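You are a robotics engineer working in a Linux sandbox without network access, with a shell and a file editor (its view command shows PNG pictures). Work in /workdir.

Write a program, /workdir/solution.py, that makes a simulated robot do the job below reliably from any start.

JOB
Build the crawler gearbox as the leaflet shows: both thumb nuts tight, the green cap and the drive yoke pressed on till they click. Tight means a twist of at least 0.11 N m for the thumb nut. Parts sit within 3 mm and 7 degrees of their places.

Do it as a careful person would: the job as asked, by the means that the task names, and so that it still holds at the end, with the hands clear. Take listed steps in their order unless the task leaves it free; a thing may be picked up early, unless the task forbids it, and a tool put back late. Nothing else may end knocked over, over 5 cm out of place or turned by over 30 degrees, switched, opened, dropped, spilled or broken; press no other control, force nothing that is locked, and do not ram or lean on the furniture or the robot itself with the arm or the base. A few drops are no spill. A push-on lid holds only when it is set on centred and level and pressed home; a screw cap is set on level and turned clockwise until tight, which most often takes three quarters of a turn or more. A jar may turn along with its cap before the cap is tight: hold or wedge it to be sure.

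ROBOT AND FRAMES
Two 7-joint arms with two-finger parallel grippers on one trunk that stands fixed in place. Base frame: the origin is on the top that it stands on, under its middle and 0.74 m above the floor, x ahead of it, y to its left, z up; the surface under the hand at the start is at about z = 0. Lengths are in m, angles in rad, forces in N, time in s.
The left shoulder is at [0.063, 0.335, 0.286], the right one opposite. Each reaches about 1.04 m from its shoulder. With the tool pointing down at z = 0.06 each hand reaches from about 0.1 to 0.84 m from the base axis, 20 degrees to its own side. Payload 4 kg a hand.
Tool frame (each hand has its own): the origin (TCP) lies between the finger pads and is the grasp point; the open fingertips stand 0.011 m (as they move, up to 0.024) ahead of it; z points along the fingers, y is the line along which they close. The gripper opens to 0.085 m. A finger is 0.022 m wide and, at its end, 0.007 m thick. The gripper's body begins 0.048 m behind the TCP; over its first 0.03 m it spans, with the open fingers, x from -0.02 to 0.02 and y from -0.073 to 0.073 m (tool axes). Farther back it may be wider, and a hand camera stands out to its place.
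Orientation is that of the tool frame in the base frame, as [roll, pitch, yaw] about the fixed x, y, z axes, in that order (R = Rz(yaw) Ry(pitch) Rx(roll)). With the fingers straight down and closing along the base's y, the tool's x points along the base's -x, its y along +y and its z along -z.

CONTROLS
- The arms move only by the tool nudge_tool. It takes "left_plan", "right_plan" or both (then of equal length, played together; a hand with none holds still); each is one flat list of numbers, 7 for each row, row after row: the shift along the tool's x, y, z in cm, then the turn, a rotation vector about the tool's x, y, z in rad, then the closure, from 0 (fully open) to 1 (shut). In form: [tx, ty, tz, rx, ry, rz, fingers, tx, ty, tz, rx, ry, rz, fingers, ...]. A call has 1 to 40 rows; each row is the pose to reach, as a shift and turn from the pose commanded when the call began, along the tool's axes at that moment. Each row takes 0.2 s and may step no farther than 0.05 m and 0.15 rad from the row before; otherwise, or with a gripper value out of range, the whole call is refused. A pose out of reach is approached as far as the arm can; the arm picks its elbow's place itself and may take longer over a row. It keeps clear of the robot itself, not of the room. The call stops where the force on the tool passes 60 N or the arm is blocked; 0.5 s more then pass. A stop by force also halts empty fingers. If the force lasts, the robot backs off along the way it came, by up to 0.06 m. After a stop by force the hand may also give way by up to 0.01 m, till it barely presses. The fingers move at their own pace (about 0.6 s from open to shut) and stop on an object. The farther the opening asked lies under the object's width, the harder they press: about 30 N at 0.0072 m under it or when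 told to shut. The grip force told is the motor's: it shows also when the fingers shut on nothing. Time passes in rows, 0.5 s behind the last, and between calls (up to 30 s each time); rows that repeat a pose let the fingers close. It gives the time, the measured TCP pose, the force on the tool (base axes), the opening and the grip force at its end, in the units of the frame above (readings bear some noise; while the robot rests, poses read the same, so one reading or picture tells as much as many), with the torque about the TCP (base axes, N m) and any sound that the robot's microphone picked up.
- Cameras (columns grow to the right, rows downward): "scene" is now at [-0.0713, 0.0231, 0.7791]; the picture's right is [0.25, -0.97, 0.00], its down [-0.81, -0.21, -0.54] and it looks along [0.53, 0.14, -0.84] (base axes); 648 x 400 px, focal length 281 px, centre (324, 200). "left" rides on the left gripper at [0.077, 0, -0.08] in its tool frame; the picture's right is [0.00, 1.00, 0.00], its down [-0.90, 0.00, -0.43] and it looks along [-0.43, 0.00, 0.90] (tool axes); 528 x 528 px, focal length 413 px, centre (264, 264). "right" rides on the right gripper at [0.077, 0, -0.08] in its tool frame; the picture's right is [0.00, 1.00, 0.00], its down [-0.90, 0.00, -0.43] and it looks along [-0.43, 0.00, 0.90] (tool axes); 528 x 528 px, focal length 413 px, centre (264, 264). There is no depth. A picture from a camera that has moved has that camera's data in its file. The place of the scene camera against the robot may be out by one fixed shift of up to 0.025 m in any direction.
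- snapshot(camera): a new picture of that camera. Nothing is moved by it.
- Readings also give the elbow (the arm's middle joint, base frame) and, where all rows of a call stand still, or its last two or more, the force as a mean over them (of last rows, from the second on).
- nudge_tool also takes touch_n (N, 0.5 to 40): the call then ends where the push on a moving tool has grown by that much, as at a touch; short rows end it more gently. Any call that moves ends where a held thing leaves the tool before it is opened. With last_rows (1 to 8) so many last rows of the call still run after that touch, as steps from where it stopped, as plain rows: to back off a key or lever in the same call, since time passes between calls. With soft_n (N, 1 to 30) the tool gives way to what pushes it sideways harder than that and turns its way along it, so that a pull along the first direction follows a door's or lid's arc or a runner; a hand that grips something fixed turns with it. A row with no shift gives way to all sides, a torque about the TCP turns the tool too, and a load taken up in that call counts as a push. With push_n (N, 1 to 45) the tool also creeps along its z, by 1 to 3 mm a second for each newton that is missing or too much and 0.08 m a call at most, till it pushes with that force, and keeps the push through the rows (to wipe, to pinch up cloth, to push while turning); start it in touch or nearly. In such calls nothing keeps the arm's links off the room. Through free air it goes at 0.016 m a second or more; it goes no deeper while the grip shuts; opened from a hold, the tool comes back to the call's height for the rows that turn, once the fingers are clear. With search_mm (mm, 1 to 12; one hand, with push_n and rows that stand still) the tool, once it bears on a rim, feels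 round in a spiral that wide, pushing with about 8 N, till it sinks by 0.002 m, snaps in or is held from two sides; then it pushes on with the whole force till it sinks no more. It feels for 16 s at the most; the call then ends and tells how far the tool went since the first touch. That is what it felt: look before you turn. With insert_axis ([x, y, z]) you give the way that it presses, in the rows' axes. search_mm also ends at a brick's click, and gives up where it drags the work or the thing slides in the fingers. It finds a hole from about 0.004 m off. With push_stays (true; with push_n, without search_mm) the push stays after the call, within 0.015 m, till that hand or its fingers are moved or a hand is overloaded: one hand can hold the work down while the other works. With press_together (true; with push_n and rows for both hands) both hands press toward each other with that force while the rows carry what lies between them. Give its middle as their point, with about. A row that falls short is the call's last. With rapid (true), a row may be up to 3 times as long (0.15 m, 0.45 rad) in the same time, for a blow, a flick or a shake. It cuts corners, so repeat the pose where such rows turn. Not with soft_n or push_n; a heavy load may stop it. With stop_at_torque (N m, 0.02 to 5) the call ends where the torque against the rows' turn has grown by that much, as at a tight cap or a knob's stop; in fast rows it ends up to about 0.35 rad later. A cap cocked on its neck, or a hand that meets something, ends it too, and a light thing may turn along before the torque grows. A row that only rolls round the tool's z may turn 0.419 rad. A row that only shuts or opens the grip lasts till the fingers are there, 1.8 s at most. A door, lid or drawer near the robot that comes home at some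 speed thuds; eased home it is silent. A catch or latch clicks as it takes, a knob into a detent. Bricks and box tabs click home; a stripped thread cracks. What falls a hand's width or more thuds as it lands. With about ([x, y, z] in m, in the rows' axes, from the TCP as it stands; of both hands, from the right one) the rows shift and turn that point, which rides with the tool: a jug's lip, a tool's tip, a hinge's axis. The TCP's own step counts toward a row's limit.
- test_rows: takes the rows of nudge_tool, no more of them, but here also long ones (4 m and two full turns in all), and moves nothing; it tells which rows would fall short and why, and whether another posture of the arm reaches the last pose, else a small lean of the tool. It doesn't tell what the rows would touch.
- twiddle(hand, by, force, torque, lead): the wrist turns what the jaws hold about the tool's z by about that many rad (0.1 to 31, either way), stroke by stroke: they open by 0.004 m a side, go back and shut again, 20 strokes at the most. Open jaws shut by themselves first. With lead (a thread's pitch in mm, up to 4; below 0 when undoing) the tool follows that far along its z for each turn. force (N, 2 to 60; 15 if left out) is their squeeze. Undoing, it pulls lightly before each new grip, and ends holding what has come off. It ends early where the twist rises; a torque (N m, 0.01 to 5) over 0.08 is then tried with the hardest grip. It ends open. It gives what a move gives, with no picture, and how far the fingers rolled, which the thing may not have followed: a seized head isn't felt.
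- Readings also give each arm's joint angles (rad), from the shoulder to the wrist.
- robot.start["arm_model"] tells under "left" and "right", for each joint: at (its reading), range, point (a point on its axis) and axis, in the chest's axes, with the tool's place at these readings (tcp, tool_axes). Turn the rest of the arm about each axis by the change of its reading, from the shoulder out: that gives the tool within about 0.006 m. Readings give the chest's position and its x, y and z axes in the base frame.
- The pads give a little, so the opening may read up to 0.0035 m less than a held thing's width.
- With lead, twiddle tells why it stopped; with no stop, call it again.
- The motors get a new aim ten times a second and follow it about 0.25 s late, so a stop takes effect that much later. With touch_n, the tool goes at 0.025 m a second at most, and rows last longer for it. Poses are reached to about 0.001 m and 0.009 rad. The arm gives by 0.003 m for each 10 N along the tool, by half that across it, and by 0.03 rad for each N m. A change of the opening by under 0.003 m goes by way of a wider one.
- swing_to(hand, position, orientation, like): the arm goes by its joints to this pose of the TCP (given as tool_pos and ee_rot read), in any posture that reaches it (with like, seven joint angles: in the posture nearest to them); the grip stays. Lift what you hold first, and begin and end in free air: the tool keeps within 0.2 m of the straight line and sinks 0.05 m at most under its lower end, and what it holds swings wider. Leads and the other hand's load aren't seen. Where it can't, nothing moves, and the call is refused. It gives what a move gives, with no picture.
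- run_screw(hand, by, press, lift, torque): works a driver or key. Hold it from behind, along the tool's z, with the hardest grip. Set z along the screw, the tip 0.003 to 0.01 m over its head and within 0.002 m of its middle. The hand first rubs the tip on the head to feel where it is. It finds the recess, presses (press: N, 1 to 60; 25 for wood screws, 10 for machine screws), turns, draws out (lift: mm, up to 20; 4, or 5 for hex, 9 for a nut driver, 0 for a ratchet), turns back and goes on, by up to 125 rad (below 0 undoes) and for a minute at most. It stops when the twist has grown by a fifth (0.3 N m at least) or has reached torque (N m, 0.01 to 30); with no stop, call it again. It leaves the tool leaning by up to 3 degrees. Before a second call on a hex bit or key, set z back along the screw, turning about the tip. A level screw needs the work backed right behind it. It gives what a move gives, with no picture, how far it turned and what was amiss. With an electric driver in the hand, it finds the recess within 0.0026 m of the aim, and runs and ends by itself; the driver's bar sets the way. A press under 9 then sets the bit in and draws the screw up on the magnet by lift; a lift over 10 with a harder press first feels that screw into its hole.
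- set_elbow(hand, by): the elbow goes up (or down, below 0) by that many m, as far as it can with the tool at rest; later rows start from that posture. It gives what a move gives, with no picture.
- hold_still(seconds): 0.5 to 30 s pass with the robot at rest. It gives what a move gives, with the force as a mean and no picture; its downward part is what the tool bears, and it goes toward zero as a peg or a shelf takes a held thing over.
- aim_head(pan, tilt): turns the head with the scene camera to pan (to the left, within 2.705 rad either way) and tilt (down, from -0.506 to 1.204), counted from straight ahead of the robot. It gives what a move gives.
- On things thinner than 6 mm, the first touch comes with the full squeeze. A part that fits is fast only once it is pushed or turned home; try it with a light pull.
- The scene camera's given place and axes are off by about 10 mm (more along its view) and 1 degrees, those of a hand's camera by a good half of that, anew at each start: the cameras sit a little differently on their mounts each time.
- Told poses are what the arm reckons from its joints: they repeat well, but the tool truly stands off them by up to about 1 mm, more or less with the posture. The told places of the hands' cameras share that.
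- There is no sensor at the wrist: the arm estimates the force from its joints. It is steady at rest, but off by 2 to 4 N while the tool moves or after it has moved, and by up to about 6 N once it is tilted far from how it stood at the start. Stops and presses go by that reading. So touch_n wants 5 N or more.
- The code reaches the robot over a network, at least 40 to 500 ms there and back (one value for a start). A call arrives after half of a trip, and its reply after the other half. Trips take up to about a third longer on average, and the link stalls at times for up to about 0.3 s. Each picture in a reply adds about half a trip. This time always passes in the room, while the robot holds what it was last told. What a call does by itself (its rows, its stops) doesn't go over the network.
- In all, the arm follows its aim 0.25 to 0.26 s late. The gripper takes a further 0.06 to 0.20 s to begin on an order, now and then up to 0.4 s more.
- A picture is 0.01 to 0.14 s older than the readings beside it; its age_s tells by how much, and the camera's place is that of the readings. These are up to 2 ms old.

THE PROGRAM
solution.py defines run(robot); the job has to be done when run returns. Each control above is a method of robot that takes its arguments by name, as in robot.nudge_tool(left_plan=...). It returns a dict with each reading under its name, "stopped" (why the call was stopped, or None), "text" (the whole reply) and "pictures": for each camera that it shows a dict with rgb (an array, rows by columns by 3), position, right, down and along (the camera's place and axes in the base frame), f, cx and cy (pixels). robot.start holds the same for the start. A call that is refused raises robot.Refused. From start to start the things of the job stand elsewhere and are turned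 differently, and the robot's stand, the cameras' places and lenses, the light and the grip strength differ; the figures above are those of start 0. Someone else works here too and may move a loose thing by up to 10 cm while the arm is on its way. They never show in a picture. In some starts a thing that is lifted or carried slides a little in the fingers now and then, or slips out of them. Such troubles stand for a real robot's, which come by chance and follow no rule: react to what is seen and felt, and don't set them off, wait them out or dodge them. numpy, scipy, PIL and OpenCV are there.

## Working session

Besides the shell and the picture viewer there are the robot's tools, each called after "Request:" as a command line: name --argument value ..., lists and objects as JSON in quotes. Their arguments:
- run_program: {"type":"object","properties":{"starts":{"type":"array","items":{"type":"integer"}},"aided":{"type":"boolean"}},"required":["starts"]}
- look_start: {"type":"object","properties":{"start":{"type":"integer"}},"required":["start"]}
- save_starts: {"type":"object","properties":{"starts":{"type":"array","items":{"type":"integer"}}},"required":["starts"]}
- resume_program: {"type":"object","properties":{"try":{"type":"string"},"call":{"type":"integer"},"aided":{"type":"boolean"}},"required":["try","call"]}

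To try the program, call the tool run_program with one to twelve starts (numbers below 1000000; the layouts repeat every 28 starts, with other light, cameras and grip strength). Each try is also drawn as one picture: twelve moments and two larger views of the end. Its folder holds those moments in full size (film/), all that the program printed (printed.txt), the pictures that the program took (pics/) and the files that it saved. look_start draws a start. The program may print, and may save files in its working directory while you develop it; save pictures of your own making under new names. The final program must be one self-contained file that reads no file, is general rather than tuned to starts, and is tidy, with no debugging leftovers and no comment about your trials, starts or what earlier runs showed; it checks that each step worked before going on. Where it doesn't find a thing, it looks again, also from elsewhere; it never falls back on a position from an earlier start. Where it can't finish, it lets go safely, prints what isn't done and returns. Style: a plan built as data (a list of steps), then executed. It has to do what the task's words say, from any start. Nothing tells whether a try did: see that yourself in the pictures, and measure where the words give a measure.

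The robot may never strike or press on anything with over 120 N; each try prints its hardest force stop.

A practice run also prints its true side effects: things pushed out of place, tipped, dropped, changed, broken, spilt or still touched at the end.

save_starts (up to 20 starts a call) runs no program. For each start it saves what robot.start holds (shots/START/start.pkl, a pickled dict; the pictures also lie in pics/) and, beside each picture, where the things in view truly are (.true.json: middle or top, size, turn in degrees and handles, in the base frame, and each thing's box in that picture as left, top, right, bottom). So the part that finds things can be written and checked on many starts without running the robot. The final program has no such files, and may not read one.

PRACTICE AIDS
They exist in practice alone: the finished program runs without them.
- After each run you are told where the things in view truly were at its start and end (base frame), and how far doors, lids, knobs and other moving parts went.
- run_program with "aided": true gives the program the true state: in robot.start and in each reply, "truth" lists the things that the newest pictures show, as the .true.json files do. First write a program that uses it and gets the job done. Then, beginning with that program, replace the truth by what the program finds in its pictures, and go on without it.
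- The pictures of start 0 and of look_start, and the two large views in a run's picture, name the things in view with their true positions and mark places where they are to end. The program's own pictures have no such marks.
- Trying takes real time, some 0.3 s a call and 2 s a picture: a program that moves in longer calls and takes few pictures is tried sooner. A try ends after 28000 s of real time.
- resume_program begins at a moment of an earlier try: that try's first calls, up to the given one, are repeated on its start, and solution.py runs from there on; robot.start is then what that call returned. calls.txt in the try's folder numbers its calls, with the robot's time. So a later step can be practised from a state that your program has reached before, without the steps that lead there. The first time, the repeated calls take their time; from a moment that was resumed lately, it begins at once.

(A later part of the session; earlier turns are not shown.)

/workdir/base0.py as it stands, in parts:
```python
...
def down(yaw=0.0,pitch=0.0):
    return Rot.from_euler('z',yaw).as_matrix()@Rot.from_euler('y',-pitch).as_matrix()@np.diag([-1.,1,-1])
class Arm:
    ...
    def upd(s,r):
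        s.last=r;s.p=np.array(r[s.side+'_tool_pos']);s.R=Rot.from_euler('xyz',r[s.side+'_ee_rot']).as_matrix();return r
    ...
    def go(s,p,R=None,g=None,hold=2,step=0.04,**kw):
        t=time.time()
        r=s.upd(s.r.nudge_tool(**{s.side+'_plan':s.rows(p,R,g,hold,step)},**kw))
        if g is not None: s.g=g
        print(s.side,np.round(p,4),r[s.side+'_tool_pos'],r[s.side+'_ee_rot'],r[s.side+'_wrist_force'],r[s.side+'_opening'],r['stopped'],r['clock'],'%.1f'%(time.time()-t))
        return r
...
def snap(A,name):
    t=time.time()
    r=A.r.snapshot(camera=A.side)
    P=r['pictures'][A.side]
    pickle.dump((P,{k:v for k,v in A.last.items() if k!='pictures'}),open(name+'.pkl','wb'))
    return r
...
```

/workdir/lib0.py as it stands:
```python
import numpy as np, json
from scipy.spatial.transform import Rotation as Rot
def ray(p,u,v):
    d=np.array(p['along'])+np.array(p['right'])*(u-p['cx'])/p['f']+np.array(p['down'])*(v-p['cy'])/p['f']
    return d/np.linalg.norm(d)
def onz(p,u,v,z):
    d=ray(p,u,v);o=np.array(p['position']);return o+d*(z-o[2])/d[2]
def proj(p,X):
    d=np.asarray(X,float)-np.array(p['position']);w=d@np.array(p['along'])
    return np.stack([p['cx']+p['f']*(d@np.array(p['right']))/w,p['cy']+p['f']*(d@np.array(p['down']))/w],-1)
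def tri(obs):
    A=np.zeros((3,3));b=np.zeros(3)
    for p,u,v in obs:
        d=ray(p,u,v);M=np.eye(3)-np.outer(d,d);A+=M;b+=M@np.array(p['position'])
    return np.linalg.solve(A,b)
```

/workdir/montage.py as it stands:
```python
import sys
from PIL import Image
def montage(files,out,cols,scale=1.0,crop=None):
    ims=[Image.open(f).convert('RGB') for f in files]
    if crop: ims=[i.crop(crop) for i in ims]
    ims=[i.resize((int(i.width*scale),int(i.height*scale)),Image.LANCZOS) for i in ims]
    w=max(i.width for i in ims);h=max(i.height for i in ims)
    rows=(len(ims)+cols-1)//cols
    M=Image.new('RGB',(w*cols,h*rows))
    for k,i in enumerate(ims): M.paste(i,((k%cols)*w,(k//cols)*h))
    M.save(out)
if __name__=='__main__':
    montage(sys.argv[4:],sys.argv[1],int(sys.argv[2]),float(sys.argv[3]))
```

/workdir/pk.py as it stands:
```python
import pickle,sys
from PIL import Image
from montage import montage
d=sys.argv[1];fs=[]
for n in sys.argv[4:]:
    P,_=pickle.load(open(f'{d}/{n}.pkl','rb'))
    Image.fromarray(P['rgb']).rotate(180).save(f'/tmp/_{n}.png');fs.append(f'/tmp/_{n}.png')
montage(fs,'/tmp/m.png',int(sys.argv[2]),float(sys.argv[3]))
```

Request:
run_program --starts '[0]'

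```text
start 0: the program ran to its end; ended at 104 s after 67 calls; force stops 0; side effects: none; picture: runs/005_start0/film.png
truly, at the start (base frame, m): ball bearing middle [0.065, 0.235, 0.004], turned 177.0 degrees; ball bearing middle [0.158, 0.016, 0.004], turned 118.0 degrees; ball bearing middle [0.451, 0.368, 0.004], turned -44.0 degrees; ball bearing middle [0.351, 0.321, 0.004], turned 58.0 degrees; ball bearing middle [0.147, 0.118, 0.004], turned 103.0 degrees; ball bearing middle [0.097, 0.169, 0.004], turned 50.0 degrees; long shaft middle [0.422, 0.029, 0.039], turned -91.0 degrees; short shaft middle [0.422, -0.016, 0.029], turned -91.0 degrees; output shaft middle [0.423, 0.074, 0.034], turned -91.0 degrees; small gear middle [0.151, -0.043, 0.008], turned -12.0 degrees; idler gear middle [0.142, -0.196, 0.008], turned -34.0 degrees; large gear middle [0.243, 0.188, 0.008], turned -24.0 degrees; spur gear middle [0.378, -0.191, 0.006], turned -86.0 degrees; bearing bridge middle [0.356, 0.012, 0.016], turned -90.0 degrees; spacer middle [0.388, -0.286, 0.012], turned 9.0 degrees; spacer middle [0.472, -0.302, 0.012], turned -131.0 degrees
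truly, at the end (base frame, m): ball bearing middle [0.065, 0.235, 0.004], turned 177.0 degrees; ball bearing middle [0.158, 0.016, 0.004], turned 118.0 degrees; ball bearing middle [0.451, 0.368, 0.004], turned -44.0 degrees; ball bearing middle [0.147, 0.118, 0.004], turned 103.0 degrees; ball bearing middle [0.097, 0.169, 0.004], turned 50.0 degrees; small gear middle [0.151, -0.043, 0.008], turned -12.0 degrees; idler gear middle [0.142, -0.196, 0.008], turned -34.0 degrees; spur gear middle [0.378, -0.191, 0.006], turned -86.0 degrees; bearing bridge middle [0.356, 0.012, 0.016], turned -90.0 degrees; spacer middle [0.388, -0.286, 0.012], turned 9.0 degrees; spacer middle [0.472, -0.302, 0.012], turned -131.0 degrees; thumb nut middle [0.393, 0.249, 0.009], turned -141.0 degrees; retaining cap middle [0.297, -0.172, 0.008], turned -151.0 degrees; drive yoke middle [0.212, -0.016, 0.012], turned -71.0 degrees; yellow motor driver middle [0.367, -0.366, 0.012], turned -90.0 degrees; red motor driver middle [0.367, -0.414, 0.012], turned -90.0 degrees
0.088  0.3035] [0.2025, 0.0891, 0.304] [-3.138, 0.599, -1.032] [-0.8, -1.3, 0.5] 0.0851 None 57.2 1.0
right [ 0.25 -0.1   0.25] [0.2502, -0.0999, 0.2502] [-3.141, 0.003, -2.143] [0.1, -0.6, 0.8] 0.0851 None 60.6 1.1
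right [ 0.4  -0.35  0.3 ] [0.4001, -0.3504, 0.2988] [3.14, -0.005, -3.142] [0.0, 0.7, 0.4] 0.0851 None 63.4 1.0
left [0.3998 0.3999 0.15  ] [0.3993, 0.4006, 0.1496] [3.142, -0.004, 3.141] [1.2, -0.2, -1.5] 0.0851 None 65.0 1.1
left [0.39  0.253 0.15 ] [0.3907, 0.252, 0.1498] [3.14, 0.0, 3.142] [2.3, 0.7, -0.4] 0.0851 None 67.0 0.7
left [0.4377 0.253  0.0464] [0.4379, 0.253, 0.0464] [-3.141, 0.0, 3.142] [-0.9, 0.3, -0.3] 0.0851 None 68.8 0.7
low nut_s [0.37684989 0.253      0.02649282]
left [0.3768 0.253  0.045 ] [0.3858, 0.2533, 0.0461] [3.14, 0.339, 3.14] [0.4, -0.8, -2.0] 0.0851 None 72.0 1.1
left [0.3858 0.2533 0.13  ] [0.3857, 0.2534, 0.1297] [3.142, 0.002, -3.14] [0.5, -1.1, 0.4] 0.0851 None 75.5 1.3
left [0.3857 0.2534 0.15  ] [0.3865, 0.2533, 0.1503] [-3.14, -0.002, 2.339] [1.6, -1.3, 0.3] 0.0851 None 77.5 1.2
left [0.243 0.188 0.15 ] [0.2424, 0.1884, 0.1496] [-3.14, 0.0, 2.344] [-0.1, -0.9, -1.7] 0.0851 None 79.5 0.8
low large_t [0.27620345 0.15381245 0.04435734]
left [0.2762 0.1538 0.045 ] [0.2759, 0.1535, 0.0448] [-3.14, -0.002, 2.342] [0.1, -0.9, 1.8] 0.0851 None 81.5 0.8
low large_s [0.23383823 0.19743331 0.02449282]
left [0.2338 0.1974 0.045 ] [0.2666, 0.1634, 0.0455] [3.138, 0.094, 2.343] [0.7, -0.1, 0.5] 0.0851 None 83.0 0.6
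left [0.2666 0.1634 0.13  ] [0.2665, 0.1635, 0.1298] [-3.142, 0.0, 2.336] [0.2, 0.0, 0.6] 0.0851 None 85.1 0.8
left [0.2665 0.1635 0.15  ] [0.2666, 0.1636, 0.1496] [-3.14, 0.0, 1.543] [0.2, -1.1, -1.0] 0.0851 None 87.2 1.1
left [ 0.142 -0.196  0.15 ] [0.1416, -0.1962, 0.1503] [-3.14, 0.0, 1.543] [1.6, 0.1, -0.5] 0.0851 None 90.4 1.8
low idler_t [ 0.14060842 -0.24363739  0.04435734]
left [ 0.1406 -0.2436  0.045 ] [0.1406, -0.2438, 0.0456] [-3.14, 0.0, 1.543] [1.1, 0.9, 0.1] 0.0851 None 92.2 0.8
low idler_s [ 0.14238398 -0.18285549  0.02449282]
left [ 0.1424 -0.1829  0.045 ] [0.1426, -0.1825, 0.0452] [-3.138, 0.407, 1.541] [1.1, 0.7, 0.4] 0.0851 None 94.8 1.2
left [ 0.1426 -0.1825  0.13  ] [0.1424, -0.1829, 0.1301] [3.138, -0.001, 1.541] [0.2, 0.3, 0.8] 0.0851 None 97.3 1.1
left [0.25 0.   0.2 ] [0.2494, -0.0001, 0.2003] [3.14, -0.005, 1.541] [1.0, 0.2, -0.8] 0.0851 None 99.7 1.1
left [0.0761 0.1301 0.2282] [0.0951, 0.1161, 0.2256] [-3.121, 0.538, 1.108] [1.2, 2.4, -1.3] 0.0851 None 103.0 2.1
69.54507541656494
```

```bash
cd /workdir; d=$(ls -d runs/* | tail -1); head -16 $d/printed.txt | cut -c1-900; python3 pk.py $d 3 1 post lbase post2
```

```text
left [0.4 0.4 0.3] [0.3998, 0.3999, 0.3001] [3.141, 0.0, 3.141] [0.7, -0.3, 0.5] 0.0851 None 1.7 0.9
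right [ 0.35 -0.1   0.2 ] [0.3497, -0.1002, 0.2003] [-3.142, 0.0, -3.141] [-0.2, 1.0, 0.8] 0.0851 None 3.4 0.9
{'stopped': None, 'text': 'right hand would fall short: row 3, 4 (row 3: joint 4 at its end (1 is at the shoulder); short by 0.027 m and 0.0 rad; no clear posture reaches the last pose from here; it does with the tool turned by [-0.367, 0.367, 0.0] rad about the base axes)', 'right hand would fall short': 'row 3, 4 (row 3: joint 4 at its end (1 is at the shoulder); short by 0.027 m and 0.0 rad; no clear posture reaches the last pose from here; it does with the tool turned by [-0.367, 0.367, 0.0] rad about the base axes)'}
right hand would fall short: row 5 (row 5: the arm would meet the robot's body; short by 0.062 m and 0.0 rad; no clear posture reaches the last pose from here)
every row is in reach
1.000460147857666 {'stopped': None, 'text': 'taken', 'taken': ''}
dict_keys(['stopped', 'text', 'clock', 'left_tool_pos', 'left_ee_rot', 'left_wrist_force', 'left_mean force', 'left_moment', 'left_opening', 'left_gripper_force', 'left_joint angles', 'left_elbow', 'right_tool_pos', 'right_ee_rot', 'right_wrist_force', 'right_mean force', 'right_moment', 'right_opening', 'right_gripper_force', 'right_joint angles', 'right_elbow', "right joints allow a turn about the tool's z of", 'chest position', 'chest axes', 'head pan, tilt', 'pictures'])
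right [ 0.3497 -0.1002  0.13  ] [0.3497, -0.1003, 0.1291] [-3.137, 0.002, -2.141] [-1.1, -0.2, 1.8] 0.0851 None 7.2 1.3
right [ 0.3187 -0.1299  0.0464] [0.3182, -0.1299, 0.0477] [3.135, -0.001, -2.143] [0.9, 0.2, 0.5] 0.0851 None 8.9 1.5
low cap_s [ 0.28589496 -0.18106544  0.02649282]
right [ 0.2859 -0.1811  0.045 ] [0.3015, -0.1565, 0.0457] [-3.141, 0.213, -2.143] [0.2, 0.2, 0.7] 0.0851 None 11.2 1.0
right [ 0.3015 -0.1565  0.13  ] [0.3007, -0.1577, 0.1306] [3.14, 0.009, -2.145] [1.6, 0.8, 0.2] 0.0851 None 13.9 1.2
right [ 0.3007 -0.1577  0.13  ] [0.3013, -0.1574, 0.1295] [-3.14, -0.005, -2.737] [0.8, -0.5, 1.1] 0.0851 None 15.8 1.5
low spur_t [ 0.42189566 -0.17244121  0.04235734]
right [ 0.4219 -0.1724  0.045 ] [0.4223, -0.1725, 0.0449] [3.14, -0.002, -2.744] [0.7, 0.1, 0.5] 0.0851 None 17.8 1.0
low spur_s [ 0.36588794 -0.19612089  0.02249282]
```

View /tmp/m.png

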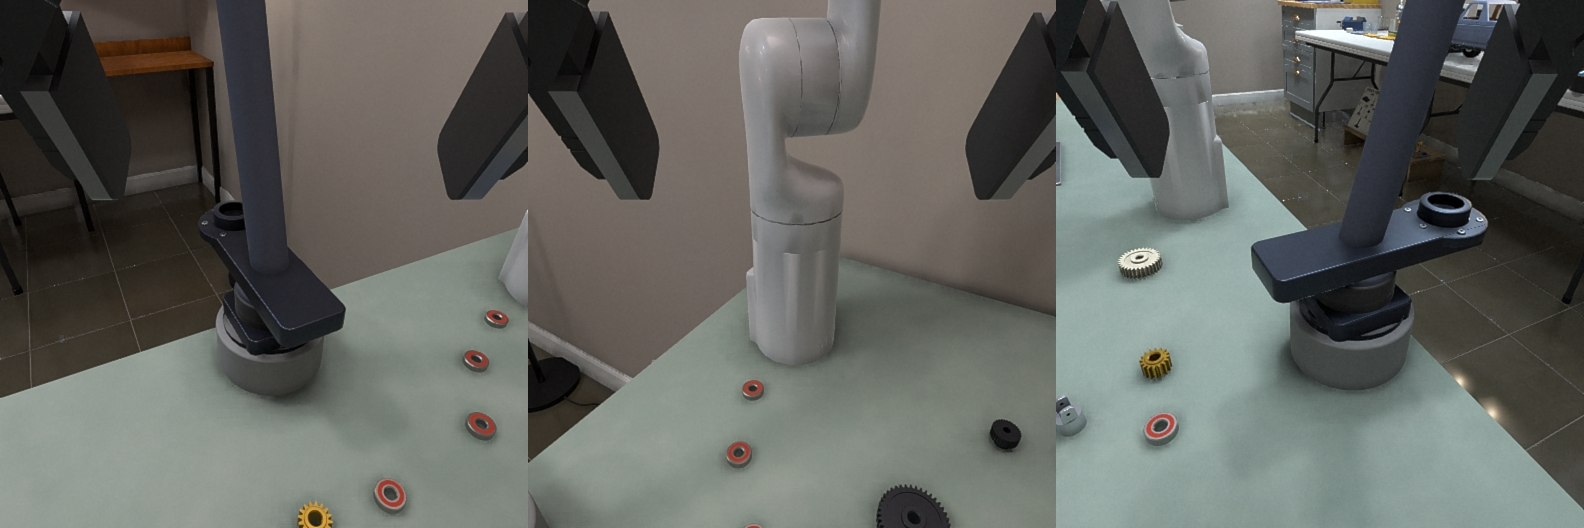

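```bash
cd /workdir; cat > crop.py <<'E'
import pickle,sys,numpy as np
from PIL import Image
from lib0 import *
from montage import montage
d='runs/005_start0'
T={'cap':[0.297,-0.172,0.008],'spur':[0.378,-0.191,0.006],'spacer':[0.388,-0.286,0.012],'small':[0.151,-0.043,0.008],'bear':[0.158,0.016,0.004],'nut':[0.393,0.249,0.009],'large':[0.243,0.188,0.008],'idler':[0.142,-0.196,0.008]}
fs=[]
for suf in 'ts':
  for n,t in T.items():
    P,_=pickle.load(open(f'{d}/{n}_{suf}.pkl','rb'))
    u,v=proj(P,t);h=110 if n in('spur','large','idler') else 65
    Image.fromarray(P['rgb']).crop((int(u-h),int(v-h),int(u+h),int(v+h))).resize((380,380),Image.BICUBIC).rotate(180).save(f'/tmp/_{n}{suf}.png');fs.append(f'/tmp/_{n}{suf}.png')
montage(fs,'/tmp/m.png',4)
E
python3 crop.py
```

```text
(no output)
```

View /tmp/m.png

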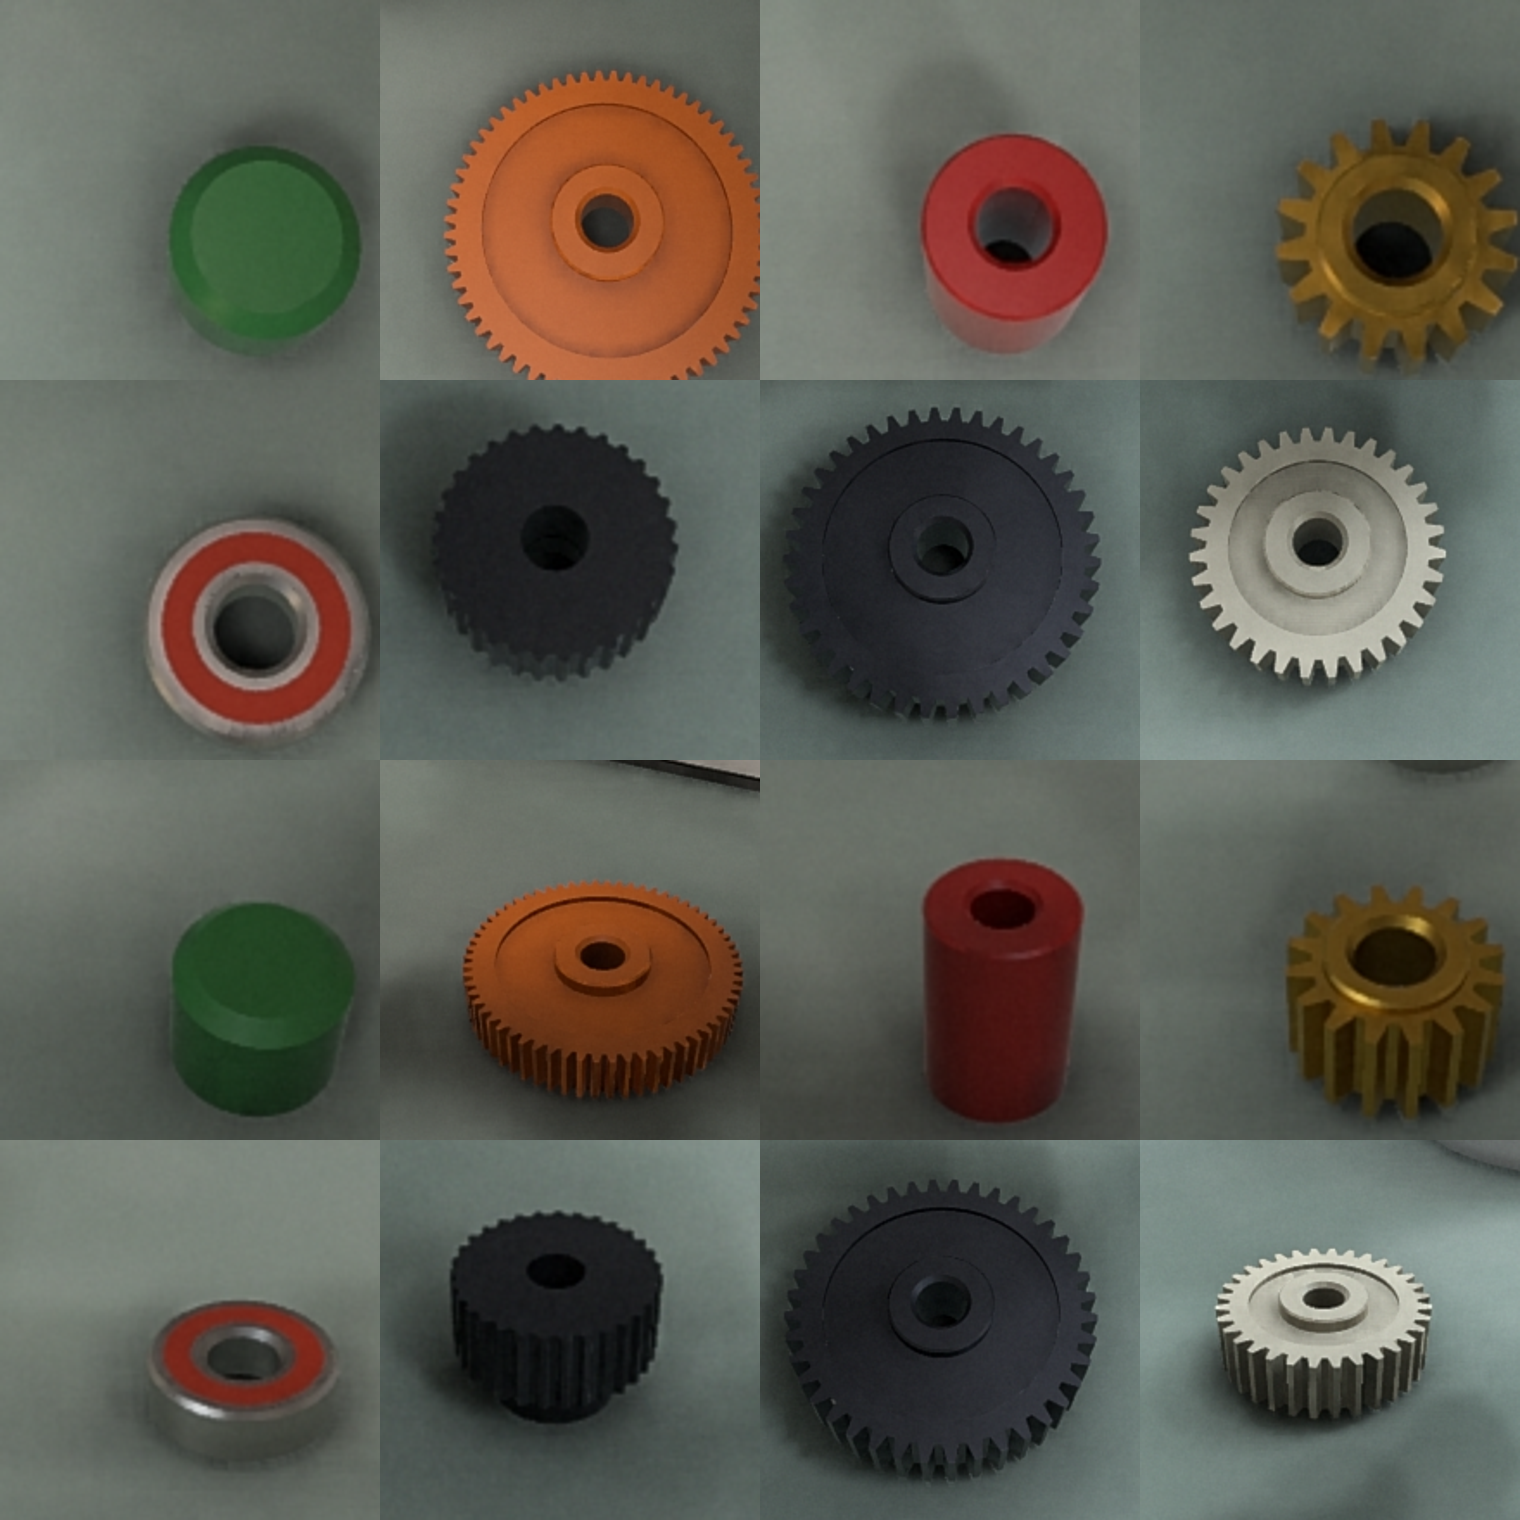

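```bash
cd /workdir
cp base0.py solution.py; cat >> solution.py <<'E'
def run(robot):
    A=Arm(robot,'right');L=Arm(robot,'left')
    L.go([0.4,0.40,0.30])
    for H in (A,L):
        s=1 if H is A else -1
        H.go([0.28,0,0.2],down(0))
        for z,yaws in ((0.17,(0,0.8,1.57,2.4,3.1)),(0.105,(3.1,2.4,1.57,0.8,0,-0.7))):
            for y in yaws:
                H.go([0.273,0,z],down(s*y),hold=4)
                snap(H,f'cal_{H.side}_{z}_{y}')
                print(H.last[H.side+'_joint angles'])
        H.go([0.273,0,0.2],down(0))
        if H is A:
            A.go([0.3,-0.24,0.15]);A.go([0.3,-0.24,0.05])
            for g in (0.2,0.4,0.6,0.7,0.8,0.9,1.0):
                A.go([0.3,-0.24,0.04],g=g,hold=4)
                r=A.go([0.3,-0.24,0.005],step=0.002,touch_n=6,hold=0)
                print(r['text'][:200] if g==1.0 else '')
                r=A.upd(robot.hold_still(seconds=0.5));print('  g',g,r['right_opening'],r['right_tool_pos'],r['right_mean force'])
                A.go([0.3,-0.24,0.04])
            snap(A,'closed')
            A.go([0.3,-0.24,0.2],g=0)
        H.go([0.4,-s*0.4,0.3])
E
```

```text
(no output)
```

Request:
run_program --starts '[0]' --aided true

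```text
start 0: the program ran to its end; ended at 122 s after 83 calls; force stops 0; side effects: none; picture: runs/006_start0/film.png
truly, at the start (base frame, m): ball bearing middle [0.065, 0.235, 0.004], turned 177.0 degrees; ball bearing middle [0.158, 0.016, 0.004], turned 118.0 degrees; ball bearing middle [0.451, 0.368, 0.004], turned -44.0 degrees; ball bearing middle [0.351, 0.321, 0.004], turned 58.0 degrees; ball bearing middle [0.147, 0.118, 0.004], turned 103.0 degrees; ball bearing middle [0.097, 0.169, 0.004], turned 50.0 degrees; long shaft middle [0.422, 0.029, 0.039], turned -91.0 degrees; short shaft middle [0.422, -0.016, 0.029], turned -91.0 degrees; output shaft middle [0.423, 0.074, 0.034], turned -91.0 degrees; small gear middle [0.151, -0.043, 0.008], turned -12.0 degrees; idler gear middle [0.142, -0.196, 0.008], turned -34.0 degrees; large gear middle [0.243, 0.188, 0.008], turned -24.0 degrees; spur gear middle [0.378, -0.191, 0.006], turned -86.0 degrees; bearing bridge middle [0.356, 0.012, 0.016], turned -90.0 degrees; spacer middle [0.388, -0.286, 0.012], turned 9.0 degrees; spacer middle [0.472, -0.302, 0.012], turned -131.0 degrees
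truly, at the end (base frame, m): ball bearing middle [0.065, 0.235, 0.004], turned 177.0 degrees; ball bearing middle [0.158, 0.016, 0.004], turned 118.0 degrees; ball bearing middle [0.451, 0.368, 0.004], turned -44.0 degrees; ball bearing middle [0.351, 0.321, 0.004], turned 58.0 degrees; ball bearing middle [0.147, 0.118, 0.004], turned 103.0 degrees; ball bearing middle [0.097, 0.169, 0.004], turned 50.0 degrees; long shaft middle [0.422, 0.029, 0.039], turned -91.0 degrees; short shaft middle [0.422, -0.016, 0.029], turned -91.0 degrees; output shaft middle [0.423, 0.074, 0.034], turned -91.0 degrees; small gear middle [0.151, -0.043, 0.008], turned -12.0 degrees; idler gear middle [0.142, -0.196, 0.008], turned -34.0 degrees; large gear middle [0.243, 0.188, 0.008], turned -24.0 degrees; spur gear middle [0.378, -0.191, 0.006], turned -86.0 degrees; bearing bridge middle [0.356, 0.012, 0.016], turned -90.0 degrees; spacer middle [0.388, -0.286, 0.012], turned 9.0 degrees; spacer middle [0.472, -0.302, 0.012], turned -131.0 degrees
1, -0.05]
left_opening: 0.0851
left_gripper_force: 0.1
left_
  g 1.0 0.0 [0.3003, -0.2401, 0.024] [0.44, 0.33, 2.25]
right [ 0.3  -0.24  0.04] [0.2998, -0.2403, 0.0399] [-3.14, -0.002, -3.142] [1.5, -0.3, 0.5] 0.0 None 92.9 0.7
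right [ 0.3  -0.24  0.2 ] [0.2994, -0.2398, 0.2] [3.14, 0.003, -3.14] [0.5, 0.2, -0.1] 0.0851 None 95.6 1.2
right [ 0.4 -0.4  0.3] [0.4001, -0.4007, 0.2995] [3.14, 0.003, -3.14] [0.0, 0.3, 0.0] 0.0851 None 98.0 1.5
left [0.28 0.   0.2 ] [0.28, -0.0002, 0.1999] [3.139, 0.002, 3.141] [1.0, 0.4, 0.3] 0.0851 None 101.7 1.8
left [0.273 0.    0.17 ] [0.2779, 0.0003, 0.1899] [3.139, 0.0, 3.141] [1.8, 0.3, -0.5] 0.0851 None 102.8 1.0
[1.869, 1.047, 1.813, 1.883, -0.998, 1.614, -3.051]
left [0.273 0.    0.17 ] [0.278, 0.0003, 0.19] [3.139, 0.0, 3.141] [1.5, 0.0, -0.6] 0.0851 None 104.2 0.6
[1.869, 1.047, 1.813, 1.883, -0.998, 1.614, -3.051]
left [0.273 0.    0.17 ] [0.278, 0.0003, 0.19] [3.139, 0.0, 3.141] [0.9, 0.6, -0.5] 0.0851 None 105.6 0.9
[1.869, 1.047, 1.813, 1.883, -0.998, 1.614, -3.051]
left [0.273 0.    0.17 ] [0.278, 0.0003, 0.19] [3.139, 0.0, 3.141] [1.3, 0.2, -0.7] 0.0851 None 107.0 1.3
[1.869, 1.047, 1.813, 1.883, -0.998, 1.614, -3.051]
left [0.273 0.    0.17 ] [0.278, 0.0003, 0.19] [3.139, 0.0, 3.141] [1.7, 0.0, -0.6] 0.0851 None 108.4 1.8
[1.869, 1.047, 1.813, 1.883, -0.998, 1.614, -3.051]
left [0.273 0.    0.105] [0.278, 0.0003, 0.19] [3.139, 0.0, 3.141] [1.8, -0.1, -0.7] 0.0851 None 109.8 1.8
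[1.869, 1.047, 1.813, 1.883, -0.998, 1.614, -3.051]
left [0.273 0.    0.105] [0.278, 0.0003, 0.19] [3.139, 0.0, 3.141] [1.0, 0.6, -1.2] 0.0851 None 111.3 1.2
[1.869, 1.047, 1.813, 1.883, -0.998, 1.614, -3.051]
left [0.273 0.    0.105] [0.278, 0.0003, 0.19] [3.139, 0.0, 3.141] [1.2, 1.3, -0.6] 0.0851 None 112.7 0.9
[1.869, 1.047, 1.813, 1.883, -0.998, 1.614, -3.051]
left [0.273 0.    0.105] [0.278, 0.0003, 0.19] [3.139, 0.0, 3.141] [0.7, 1.4, -0.8] 0.0851 None 114.2 0.9
[1.869, 1.047, 1.813, 1.883, -0.998, 1.614, -3.051]
left [0.273 0.    0.105] [0.278, 0.0003, 0.19] [3.139, 0.0, 3.141] [0.1, 1.2, -0.6] 0.0851 None 115.7 0.9
[1.869, 1.047, 1.813, 1.883, -0.998, 1.614, -3.051]
left [0.273 0.    0.105] [0.278, 0.0003, 0.19] [3.139, 0.0, 3.141] [0.6, 0.9, -1.0] 0.0851 None 117.1 0.7
[1.869, 1.047, 1.813, 1.883, -0.998, 1.614, -3.051]
left [0.273 0.    0.2  ] [0.278, 0.0003, 0.19] [3.139, 0.0, 3.141] [0.7, 0.2, -1.1] 0.0851 None 118.6 0.7
left [0.4 0.4 0.3] [0.3995, 0.4002, 0.2989] [3.141, 0.0, 3.141] [0.9, -1.1, 0.2] 0.0851 None 122.0 1.6
```

```bash
cd /workdir; d=$(ls -d runs/* | tail -1); grep -A3 -E "^right \[ ?0.3 +-0.24 +0.005" $d/printed.txt | cut -c1-330 | grep -v '^$' | grep -v '^--'| grep -v "0.04\]"; grep '^\[' $d/printed.txt | head -11
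```

```text
right [ 0.3   -0.24   0.005] [0.3003, -0.2396, 0.0168] [3.142, -0.002, -3.14] [-0.1, -0.2, 2.0] 0.0683 stopped in row 14 (right hand): the force on the tool changed by as much as was asked; the commanded pose now lies on the row's line, as far along as the tool got 44.4 1.7
  g 0.2 0.0683 [0.3004, -0.2397, 0.0168] [0.2, -0.03, 1.58]
right [ 0.3   -0.24   0.005] [0.3005, -0.2401, 0.0206] [-3.14, -0.002, -3.14] [0.0, -0.2, 2.2] 0.0512 stopped in row 12 (right hand): the force on the tool changed by as much as was asked; the commanded pose now lies on the row's line, as far along as the tool got 52.4 1.5
  g 0.4 0.0512 [0.3006, -0.2401, 0.0206] [-0.03, -0.31, 1.95]
right [ 0.3   -0.24   0.005] [0.2993, -0.2395, 0.0231] [3.142, -0.002, -3.14] [1.1, -0.2, 2.8] 0.0343 stopped in row 10 (right hand): the force on the tool changed by as much as was asked; the commanded pose now lies on the row's line, as far along as the tool got 59.9 1.4
  g 0.6 0.034 [0.2995, -0.2395, 0.0231] [1.24, -0.41, 2.47]
right [ 0.3   -0.24   0.005] [0.2997, -0.2403, 0.0237] [-3.14, -0.002, -3.142] [0.3, -0.1, 1.8] 0.0251 stopped in row 10 (right hand): the force on the tool changed by as much as was asked; the commanded pose now lies on the row's line, as far along as the tool got 67.5 1.3
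  g 0.7 0.0251 [0.2998, -0.2402, 0.0237] [0.33, -0.04, 1.49]
right [ 0.3   -0.24   0.005] [0.3005, -0.2399, 0.0244] [-3.14, -0.002, -3.142] [-0.2, 0.1, 1.3] 0.0172 stopped in row 10 (right hand): the force on the tool changed by as much as was asked; the commanded pose now lies on the row's line, as far along as the tool got 75.0 1.2
  g 0.8 0.0172 [0.3006, -0.2399, 0.0244] [-0.16, 0.28, 0.89]
right [ 0.3   -0.24   0.005] [0.3003, -0.2396, 0.0243] [-3.14, -0.002, -3.142] [0.7, -0.5, 1.6] 0.0083 stopped in row 10 (right hand): the force on the tool changed by as much as was asked; the commanded pose now lies on the row's line, as far along as the tool got 82.5 1.3
  g 0.9 0.0083 [0.3004, -0.2397, 0.0243] [0.68, -0.52, 1.21]
right [ 0.3   -0.24   0.005] [0.3001, -0.2401, 0.024] [-3.14, -0.002, -3.142] [0.2, 0.4, 2.5] 0.0 stopped in row 10 (right hand): the force on the tool changed by as much as was asked; the commanded pose now lies on the row's line, as far along as the tool got 90.2 1.6
clock: 90.2
left_tool_pos: [0.4004, 0.4003, 0.3]
left_ee_rot: [3.141, 0.0, 3.141]
[0.852, 0.374, -0.188, 1.89, 0.089, 0.885, 2.058]
[0.716, 0.393, -0.372, 1.885, 0.178, 0.892, 2.763]
[0.258, 0.642, -1.127, 1.866, 0.66, 1.077, 3.067]
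[0.346, 1.48, -2.108, 1.88, 1.302, 2.051, 3.061]
[0.347, 1.478, -2.108, 1.88, 1.299, 2.049, 3.058]
[0.347, 1.48, -2.107, 1.885, 1.3, 2.047, 3.063]
[0.347, 1.487, -2.101, 1.892, 1.304, 2.042, 3.06]
[0.239, 1.401, -1.801, 1.957, 1.328, 1.716, 2.482]
[0.229, 1.325, -1.721, 1.948, 1.285, 1.62, 1.742]
[0.209, 1.236, -1.627, 1.948, 1.234, 1.499, 0.993]
[0.199, 1.148, -1.546, 1.96, 1.189, 1.389, 0.319]
```

```bash
cd /workdir
cat > base1.py <<'E'
import numpy as np, json, pickle, time
from scipy.spatial.transform import Rotation as Rot
def wrap(a): return (a+np.pi)%(2*np.pi)-np.pi
def tool_axes(head,lean=0.0):
    return Rot.from_euler('yz',[lean,head]).as_matrix()@np.diag([1.,-1,-1])
class Arm:
    def __init__(s,robot,side):
        s.r=robot;s.side=side;s.g=0;s.sh=np.array([0.063,0.335 if side=='left' else -0.335]);s.upd(robot.start)
    def upd(s,r):
        s.last=r;s.p=np.array(r[s.side+'_tool_pos']);s.R=R=Rot.from_euler('xyz',r[s.side+'_ee_rot']).as_matrix()
        s.head=np.arctan2(R[0,1],-R[1,1]);s.lean=np.arctan2(-R[2,0],-R[2,2]);return r
    def radial(s,p): return np.arctan2(p[1]-s.sh[1],p[0]-s.sh[0])
    def path(s,p,head,lean,step,turn=0.14):
        a0=wrap(s.head-s.radial(s.p));a1=wrap(head-s.radial(p))
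        dh=a1-a0+wrap(s.radial(p)-s.radial(s.p))
        n=int(max(1,np.ceil(np.linalg.norm(p-s.p)/step),np.ceil(np.hypot(dh,lean-s.lean)/turn)))
        return [(s.p+(p-s.p)*i/n,tool_axes(s.head+dh*i/n,s.lean+(lean-s.lean)*i/n)) for i in range(1,n+1)]
    def rows(s,poses,g):
        out=[]
        for p,R in poses: out+=list(s.R.T@(p-s.p)*100)+list(Rot.from_matrix(s.R.T@R).as_rotvec())+[g]
        return [float(x) for x in out]
    def go(s,p,head=None,lean=0,g=None,hold=2,step=0.04,quiet=False,**kw):
        p=np.array(p,float);head=s.head if head is None else head
        if g is not None: s.g=g
        poses=s.path(p,head,lean,step);poses+=[poses[-1]]*hold
        while poses:
            r=s.upd(s.r.nudge_tool(**{s.side+'_plan':s.rows(poses[:40],s.g)},**kw));poses=poses[40:]
            if r['stopped']:break
        if not quiet: print(s.side[0],np.round(p,4),'err',np.round((s.p-p)*1000,1),np.round(Rot.from_matrix(s.R@tool_axes(head,lean).T).as_rotvec()*1000),r[s.side+'_wrist_force'],r[s.side+'_opening'],(r['stopped'] or '')[:60],r['clock'])
        return r
    def rel(s,d,n=1,hold=2,g=None,**kw):
        if g is not None: s.g=g
        poses=[(s.p+np.array(d)*i/n,s.R) for i in list(range(1,n+1))+[n]*hold]
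        return s.upd(s.r.nudge_tool(**{s.side+'_plan':s.rows(poses,s.g)},**kw))
def snap(A,name):
    r=A.r.snapshot(camera=A.side)
    P=r['pictures'][A.side]
    pickle.dump((P,{k:v for k,v in A.last.items() if k!='pictures'}),open(name+'.pkl','wb'))
    return r
E
cp base1.py solution.py; cat >> solution.py <<'E'
def run(robot):
    A=Arm(robot,'right');L=Arm(robot,'left')
    L.go([0.4,0.40,0.30])
    for H in (A,L):
        s=1 if H is A else -1
        H.go([0.28,0,0.2],np.pi)
        print(H.last[H.side+'_joint angles'])
        r=H.upd(robot.set_elbow(hand=H.side,by=0.2));print(r[H.side+'_joint angles'],r['clock'],r['stopped'])
        for z,hs in ((0.17,(3.14,2.36,1.57,0.78,0,-0.78,-1.57)),(0.105,(-1.57,-0.78,0,0.78,1.57,2.36,3.14))):
            for h in hs:
                H.go([0.273,0,z],s*h,hold=4)
                snap(H,f'cal_{H.side}_{z}_{h}')
                print(H.last[H.side+'_joint angles'])
        for y in (0.04,-0.04):
            H.go([0.273,y,0.12],s*1.57,g=0.7)
            for k in range(3): H.go([0.273,y,0.10],s*1.57)
            p=H.p.copy()
            for k in range(3):
                H.rel([0,0,-0.01],2);print('   desc',np.round((H.p-p)*1000,1))
            for k in range(4): H.go([0.273,y,0.07],s*1.57)
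            p=H.p.copy()
            for k in range(3):
                H.rel([0,0,-0.003],2,hold=0);print('   desc',np.round((H.p-p)*1000,1))
            H.upd(robot.hold_still(seconds=2));print('   still',np.round((H.p-p)*1000,1))
            H.go([0.273,y,0.12],s*1.57,g=0)
        H.go([0.273,0,0.2])
        H.go([0.4,-s*0.4,0.3])
E
```

```text
(no output)
```

Request:
run_program --starts '[0]' --aided true

```text
start 0: the program ran to its end; ended at 215 s after 130 calls; force stops 0; side effects: none; picture: runs/007_start0/film.png
truly, at the start (base frame, m): ball bearing middle [0.065, 0.235, 0.004], turned 177.0 degrees; ball bearing middle [0.158, 0.016, 0.004], turned 118.0 degrees; ball bearing middle [0.451, 0.368, 0.004], turned -44.0 degrees; ball bearing middle [0.351, 0.321, 0.004], turned 58.0 degrees; ball bearing middle [0.147, 0.118, 0.004], turned 103.0 degrees; ball bearing middle [0.097, 0.169, 0.004], turned 50.0 degrees; long shaft middle [0.422, 0.029, 0.039], turned -91.0 degrees; short shaft middle [0.422, -0.016, 0.029], turned -91.0 degrees; output shaft middle [0.423, 0.074, 0.034], turned -91.0 degrees; small gear middle [0.151, -0.043, 0.008], turned -12.0 degrees; idler gear middle [0.142, -0.196, 0.008], turned -34.0 degrees; large gear middle [0.243, 0.188, 0.008], turned -24.0 degrees; spur gear middle [0.378, -0.191, 0.006], turned -86.0 degrees; bearing bridge middle [0.356, 0.012, 0.016], turned -90.0 degrees; spacer middle [0.388, -0.286, 0.012], turned 9.0 degrees; spacer middle [0.472, -0.302, 0.012], turned -131.0 degrees
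truly, at the end (base frame, m): ball bearing middle [0.065, 0.235, 0.004], turned 177.0 degrees; ball bearing middle [0.158, 0.016, 0.004], turned 118.0 degrees; ball bearing middle [0.451, 0.368, 0.004], turned -44.0 degrees; ball bearing middle [0.351, 0.321, 0.004], turned 58.0 degrees; ball bearing middle [0.147, 0.118, 0.004], turned 103.0 degrees; ball bearing middle [0.097, 0.169, 0.004], turned 50.0 degrees; long shaft middle [0.422, 0.029, 0.039], turned -91.0 degrees; short shaft middle [0.422, -0.016, 0.029], turned -91.0 degrees; output shaft middle [0.423, 0.074, 0.034], turned -91.0 degrees; small gear middle [0.151, -0.043, 0.008], turned -12.0 degrees; idler gear middle [0.142, -0.196, 0.008], turned -34.0 degrees; large gear middle [0.243, 0.188, 0.008], turned -24.0 degrees; spur gear middle [0.378, -0.191, 0.006], turned -86.0 degrees; bearing bridge middle [0.356, 0.012, 0.016], turned -90.0 degrees; spacer middle [0.388, -0.286, 0.012], turned 9.0 degrees; spacer middle [0.472, -0.302, 0.012], turned -131.0 degrees
. -2.] [-0.2, -1.7, 1.1] 0.0851  152.5
[1.189, 0.487, 0.262, 1.986, -0.188, 0.695, 0.764]
l [0.273 0.    0.105] err [0.2 0.3 0.3] [0. 0. 2.] [0.9, 0.1, 0.3] 0.0851  155.7
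[1.037, 0.48, 0.059, 1.981, -0.042, 0.682, 1.407]
l [0.273 0.    0.105] err [-0.6 -0.1  0. ] [-4. -2.  3.] [0.8, -0.1, -0.2] 0.0851  159.0
[0.862, 0.49, -0.182, 1.979, 0.136, 0.679, 2.009]
l [0.273 0.04  0.12 ] err [ 0.4 -0.6  0.1] [ 4.  4. -4.] [-0.3, -1.4, 0.4] 0.0251  163.0
l [0.273 0.04  0.1  ] err [ 0.2  1.1 -0.1] [-3. -1.  3.] [1.1, 0.5, -0.7] 0.0251  164.4
l [0.273 0.04  0.1  ] err [-0.3 -0.4 -0.9] [ 2.  2. -2.] [0.7, -0.8, 0.0] 0.0251  165.8
l [0.273 0.04  0.1  ] err [ 0.6 -0.4  0.4] [ 2.  2. -2.] [1.0, -0.3, 0.3] 0.0251  167.2
   desc [-0.4  0.2 -9.7]
   desc [  0.1   0.1 -19.6]
   desc [  0.    0.4 -29.7]
l [0.273 0.04  0.07 ] err [-0.2 -0.6 -0.3] [ 2.  2. -2.] [1.2, -0.9, 0.9] 0.0251  173.3
l [0.273 0.04  0.07 ] err [0.  0.8 0. ] [-2. -5.  4.] [1.1, -0.8, -0.6] 0.0251  174.7
l [0.273 0.04  0.07 ] err [ 0.4 -0.1  0. ] [-2. -5.  4.] [0.4, -1.3, 0.0] 0.0251  176.1
l [0.273 0.04  0.07 ] err [-0.5 -0.4 -0.2] [-3.  4. -4.] [1.5, -1.0, 1.9] 0.0251  177.5
   desc [-0.2 -0.1 -2.6]
   desc [ 0.2 -0.7 -5.4]
   desc [ 0.  -0.1 -8.6]
   still [ 0.  -0.3 -8.5]
l [0.273 0.04  0.12 ] err [-0.1  0.4 -0.4] [ 6.  0. -2.] [-1.3, 0.1, -0.8] 0.0851  185.4
l [ 0.273 -0.04   0.12 ] err [ 0.3 -0.4  0.6] [-3. -4. -3.] [2.4, 2.3, 1.2] 0.0251  187.3
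l [ 0.273 -0.04   0.1  ] err [-0.5  0.2  0.3] [2. 7. 6.] [0.6, 2.1, -1.0] 0.0251  188.7
l [ 0.273 -0.04   0.1  ] err [ 0.7  0.6 -0.9] [-5. -4. -3.] [-1.3, -0.3, -1.0] 0.0251  190.0
l [ 0.273 -0.04   0.1  ] err [-0.1 -0.8  0.4] [ 3. -2. -3.] [1.5, 0.5, 1.1] 0.0251  191.4
   desc [  0.    0.7 -10.1]
   desc [  0.4   0.2 -19.6]
   desc [ -0.1  -0.1 -29.6]
l [ 0.273 -0.04   0.07 ] err [-0.5  0.2 -0.3] [ 4. -2.  6.] [0.7, 0.4, 1.3] 0.0251  197.6
l [ 0.273 -0.04   0.07 ] err [ 0.6 -0.2  0.4] [-4.  4. -3.] [0.6, 0.7, 0.7] 0.0251  199.0
l [ 0.273 -0.04   0.07 ] err [0.4 0.6 0. ] [-4.  4. -3.] [0.6, -0.9, 2.1] 0.0251  200.4
l [ 0.273 -0.04   0.07 ] err [-0.7  0.  -0.1] [ 7. -4.  6.] [0.0, 0.2, -0.4] 0.0251  201.8
   desc [ 0.  -0.2 -2.7]
   desc [-0.4  0.  -6.3]
   desc [-0.2 -0.1 -9.2]
   still [-0.2 -0.1 -9. ]
l [ 0.273 -0.04   0.12 ] err [ 0.4 -0.2  0.1] [-3. -1. -4.] [0.2, 0.4, -0.3] 0.0851  209.8
l [0.273 0.    0.2  ] err [-0.2  0.6  0. ] [-3. -1. -0.] [0.1, 0.0, 0.9] 0.0851  211.6
l [0.4 0.4 0.3] err [-0.7 -0.1  0.4] [ 0.  4. -0.] [-0.3, -2.0, 0.0] 0.0851  215.0
```

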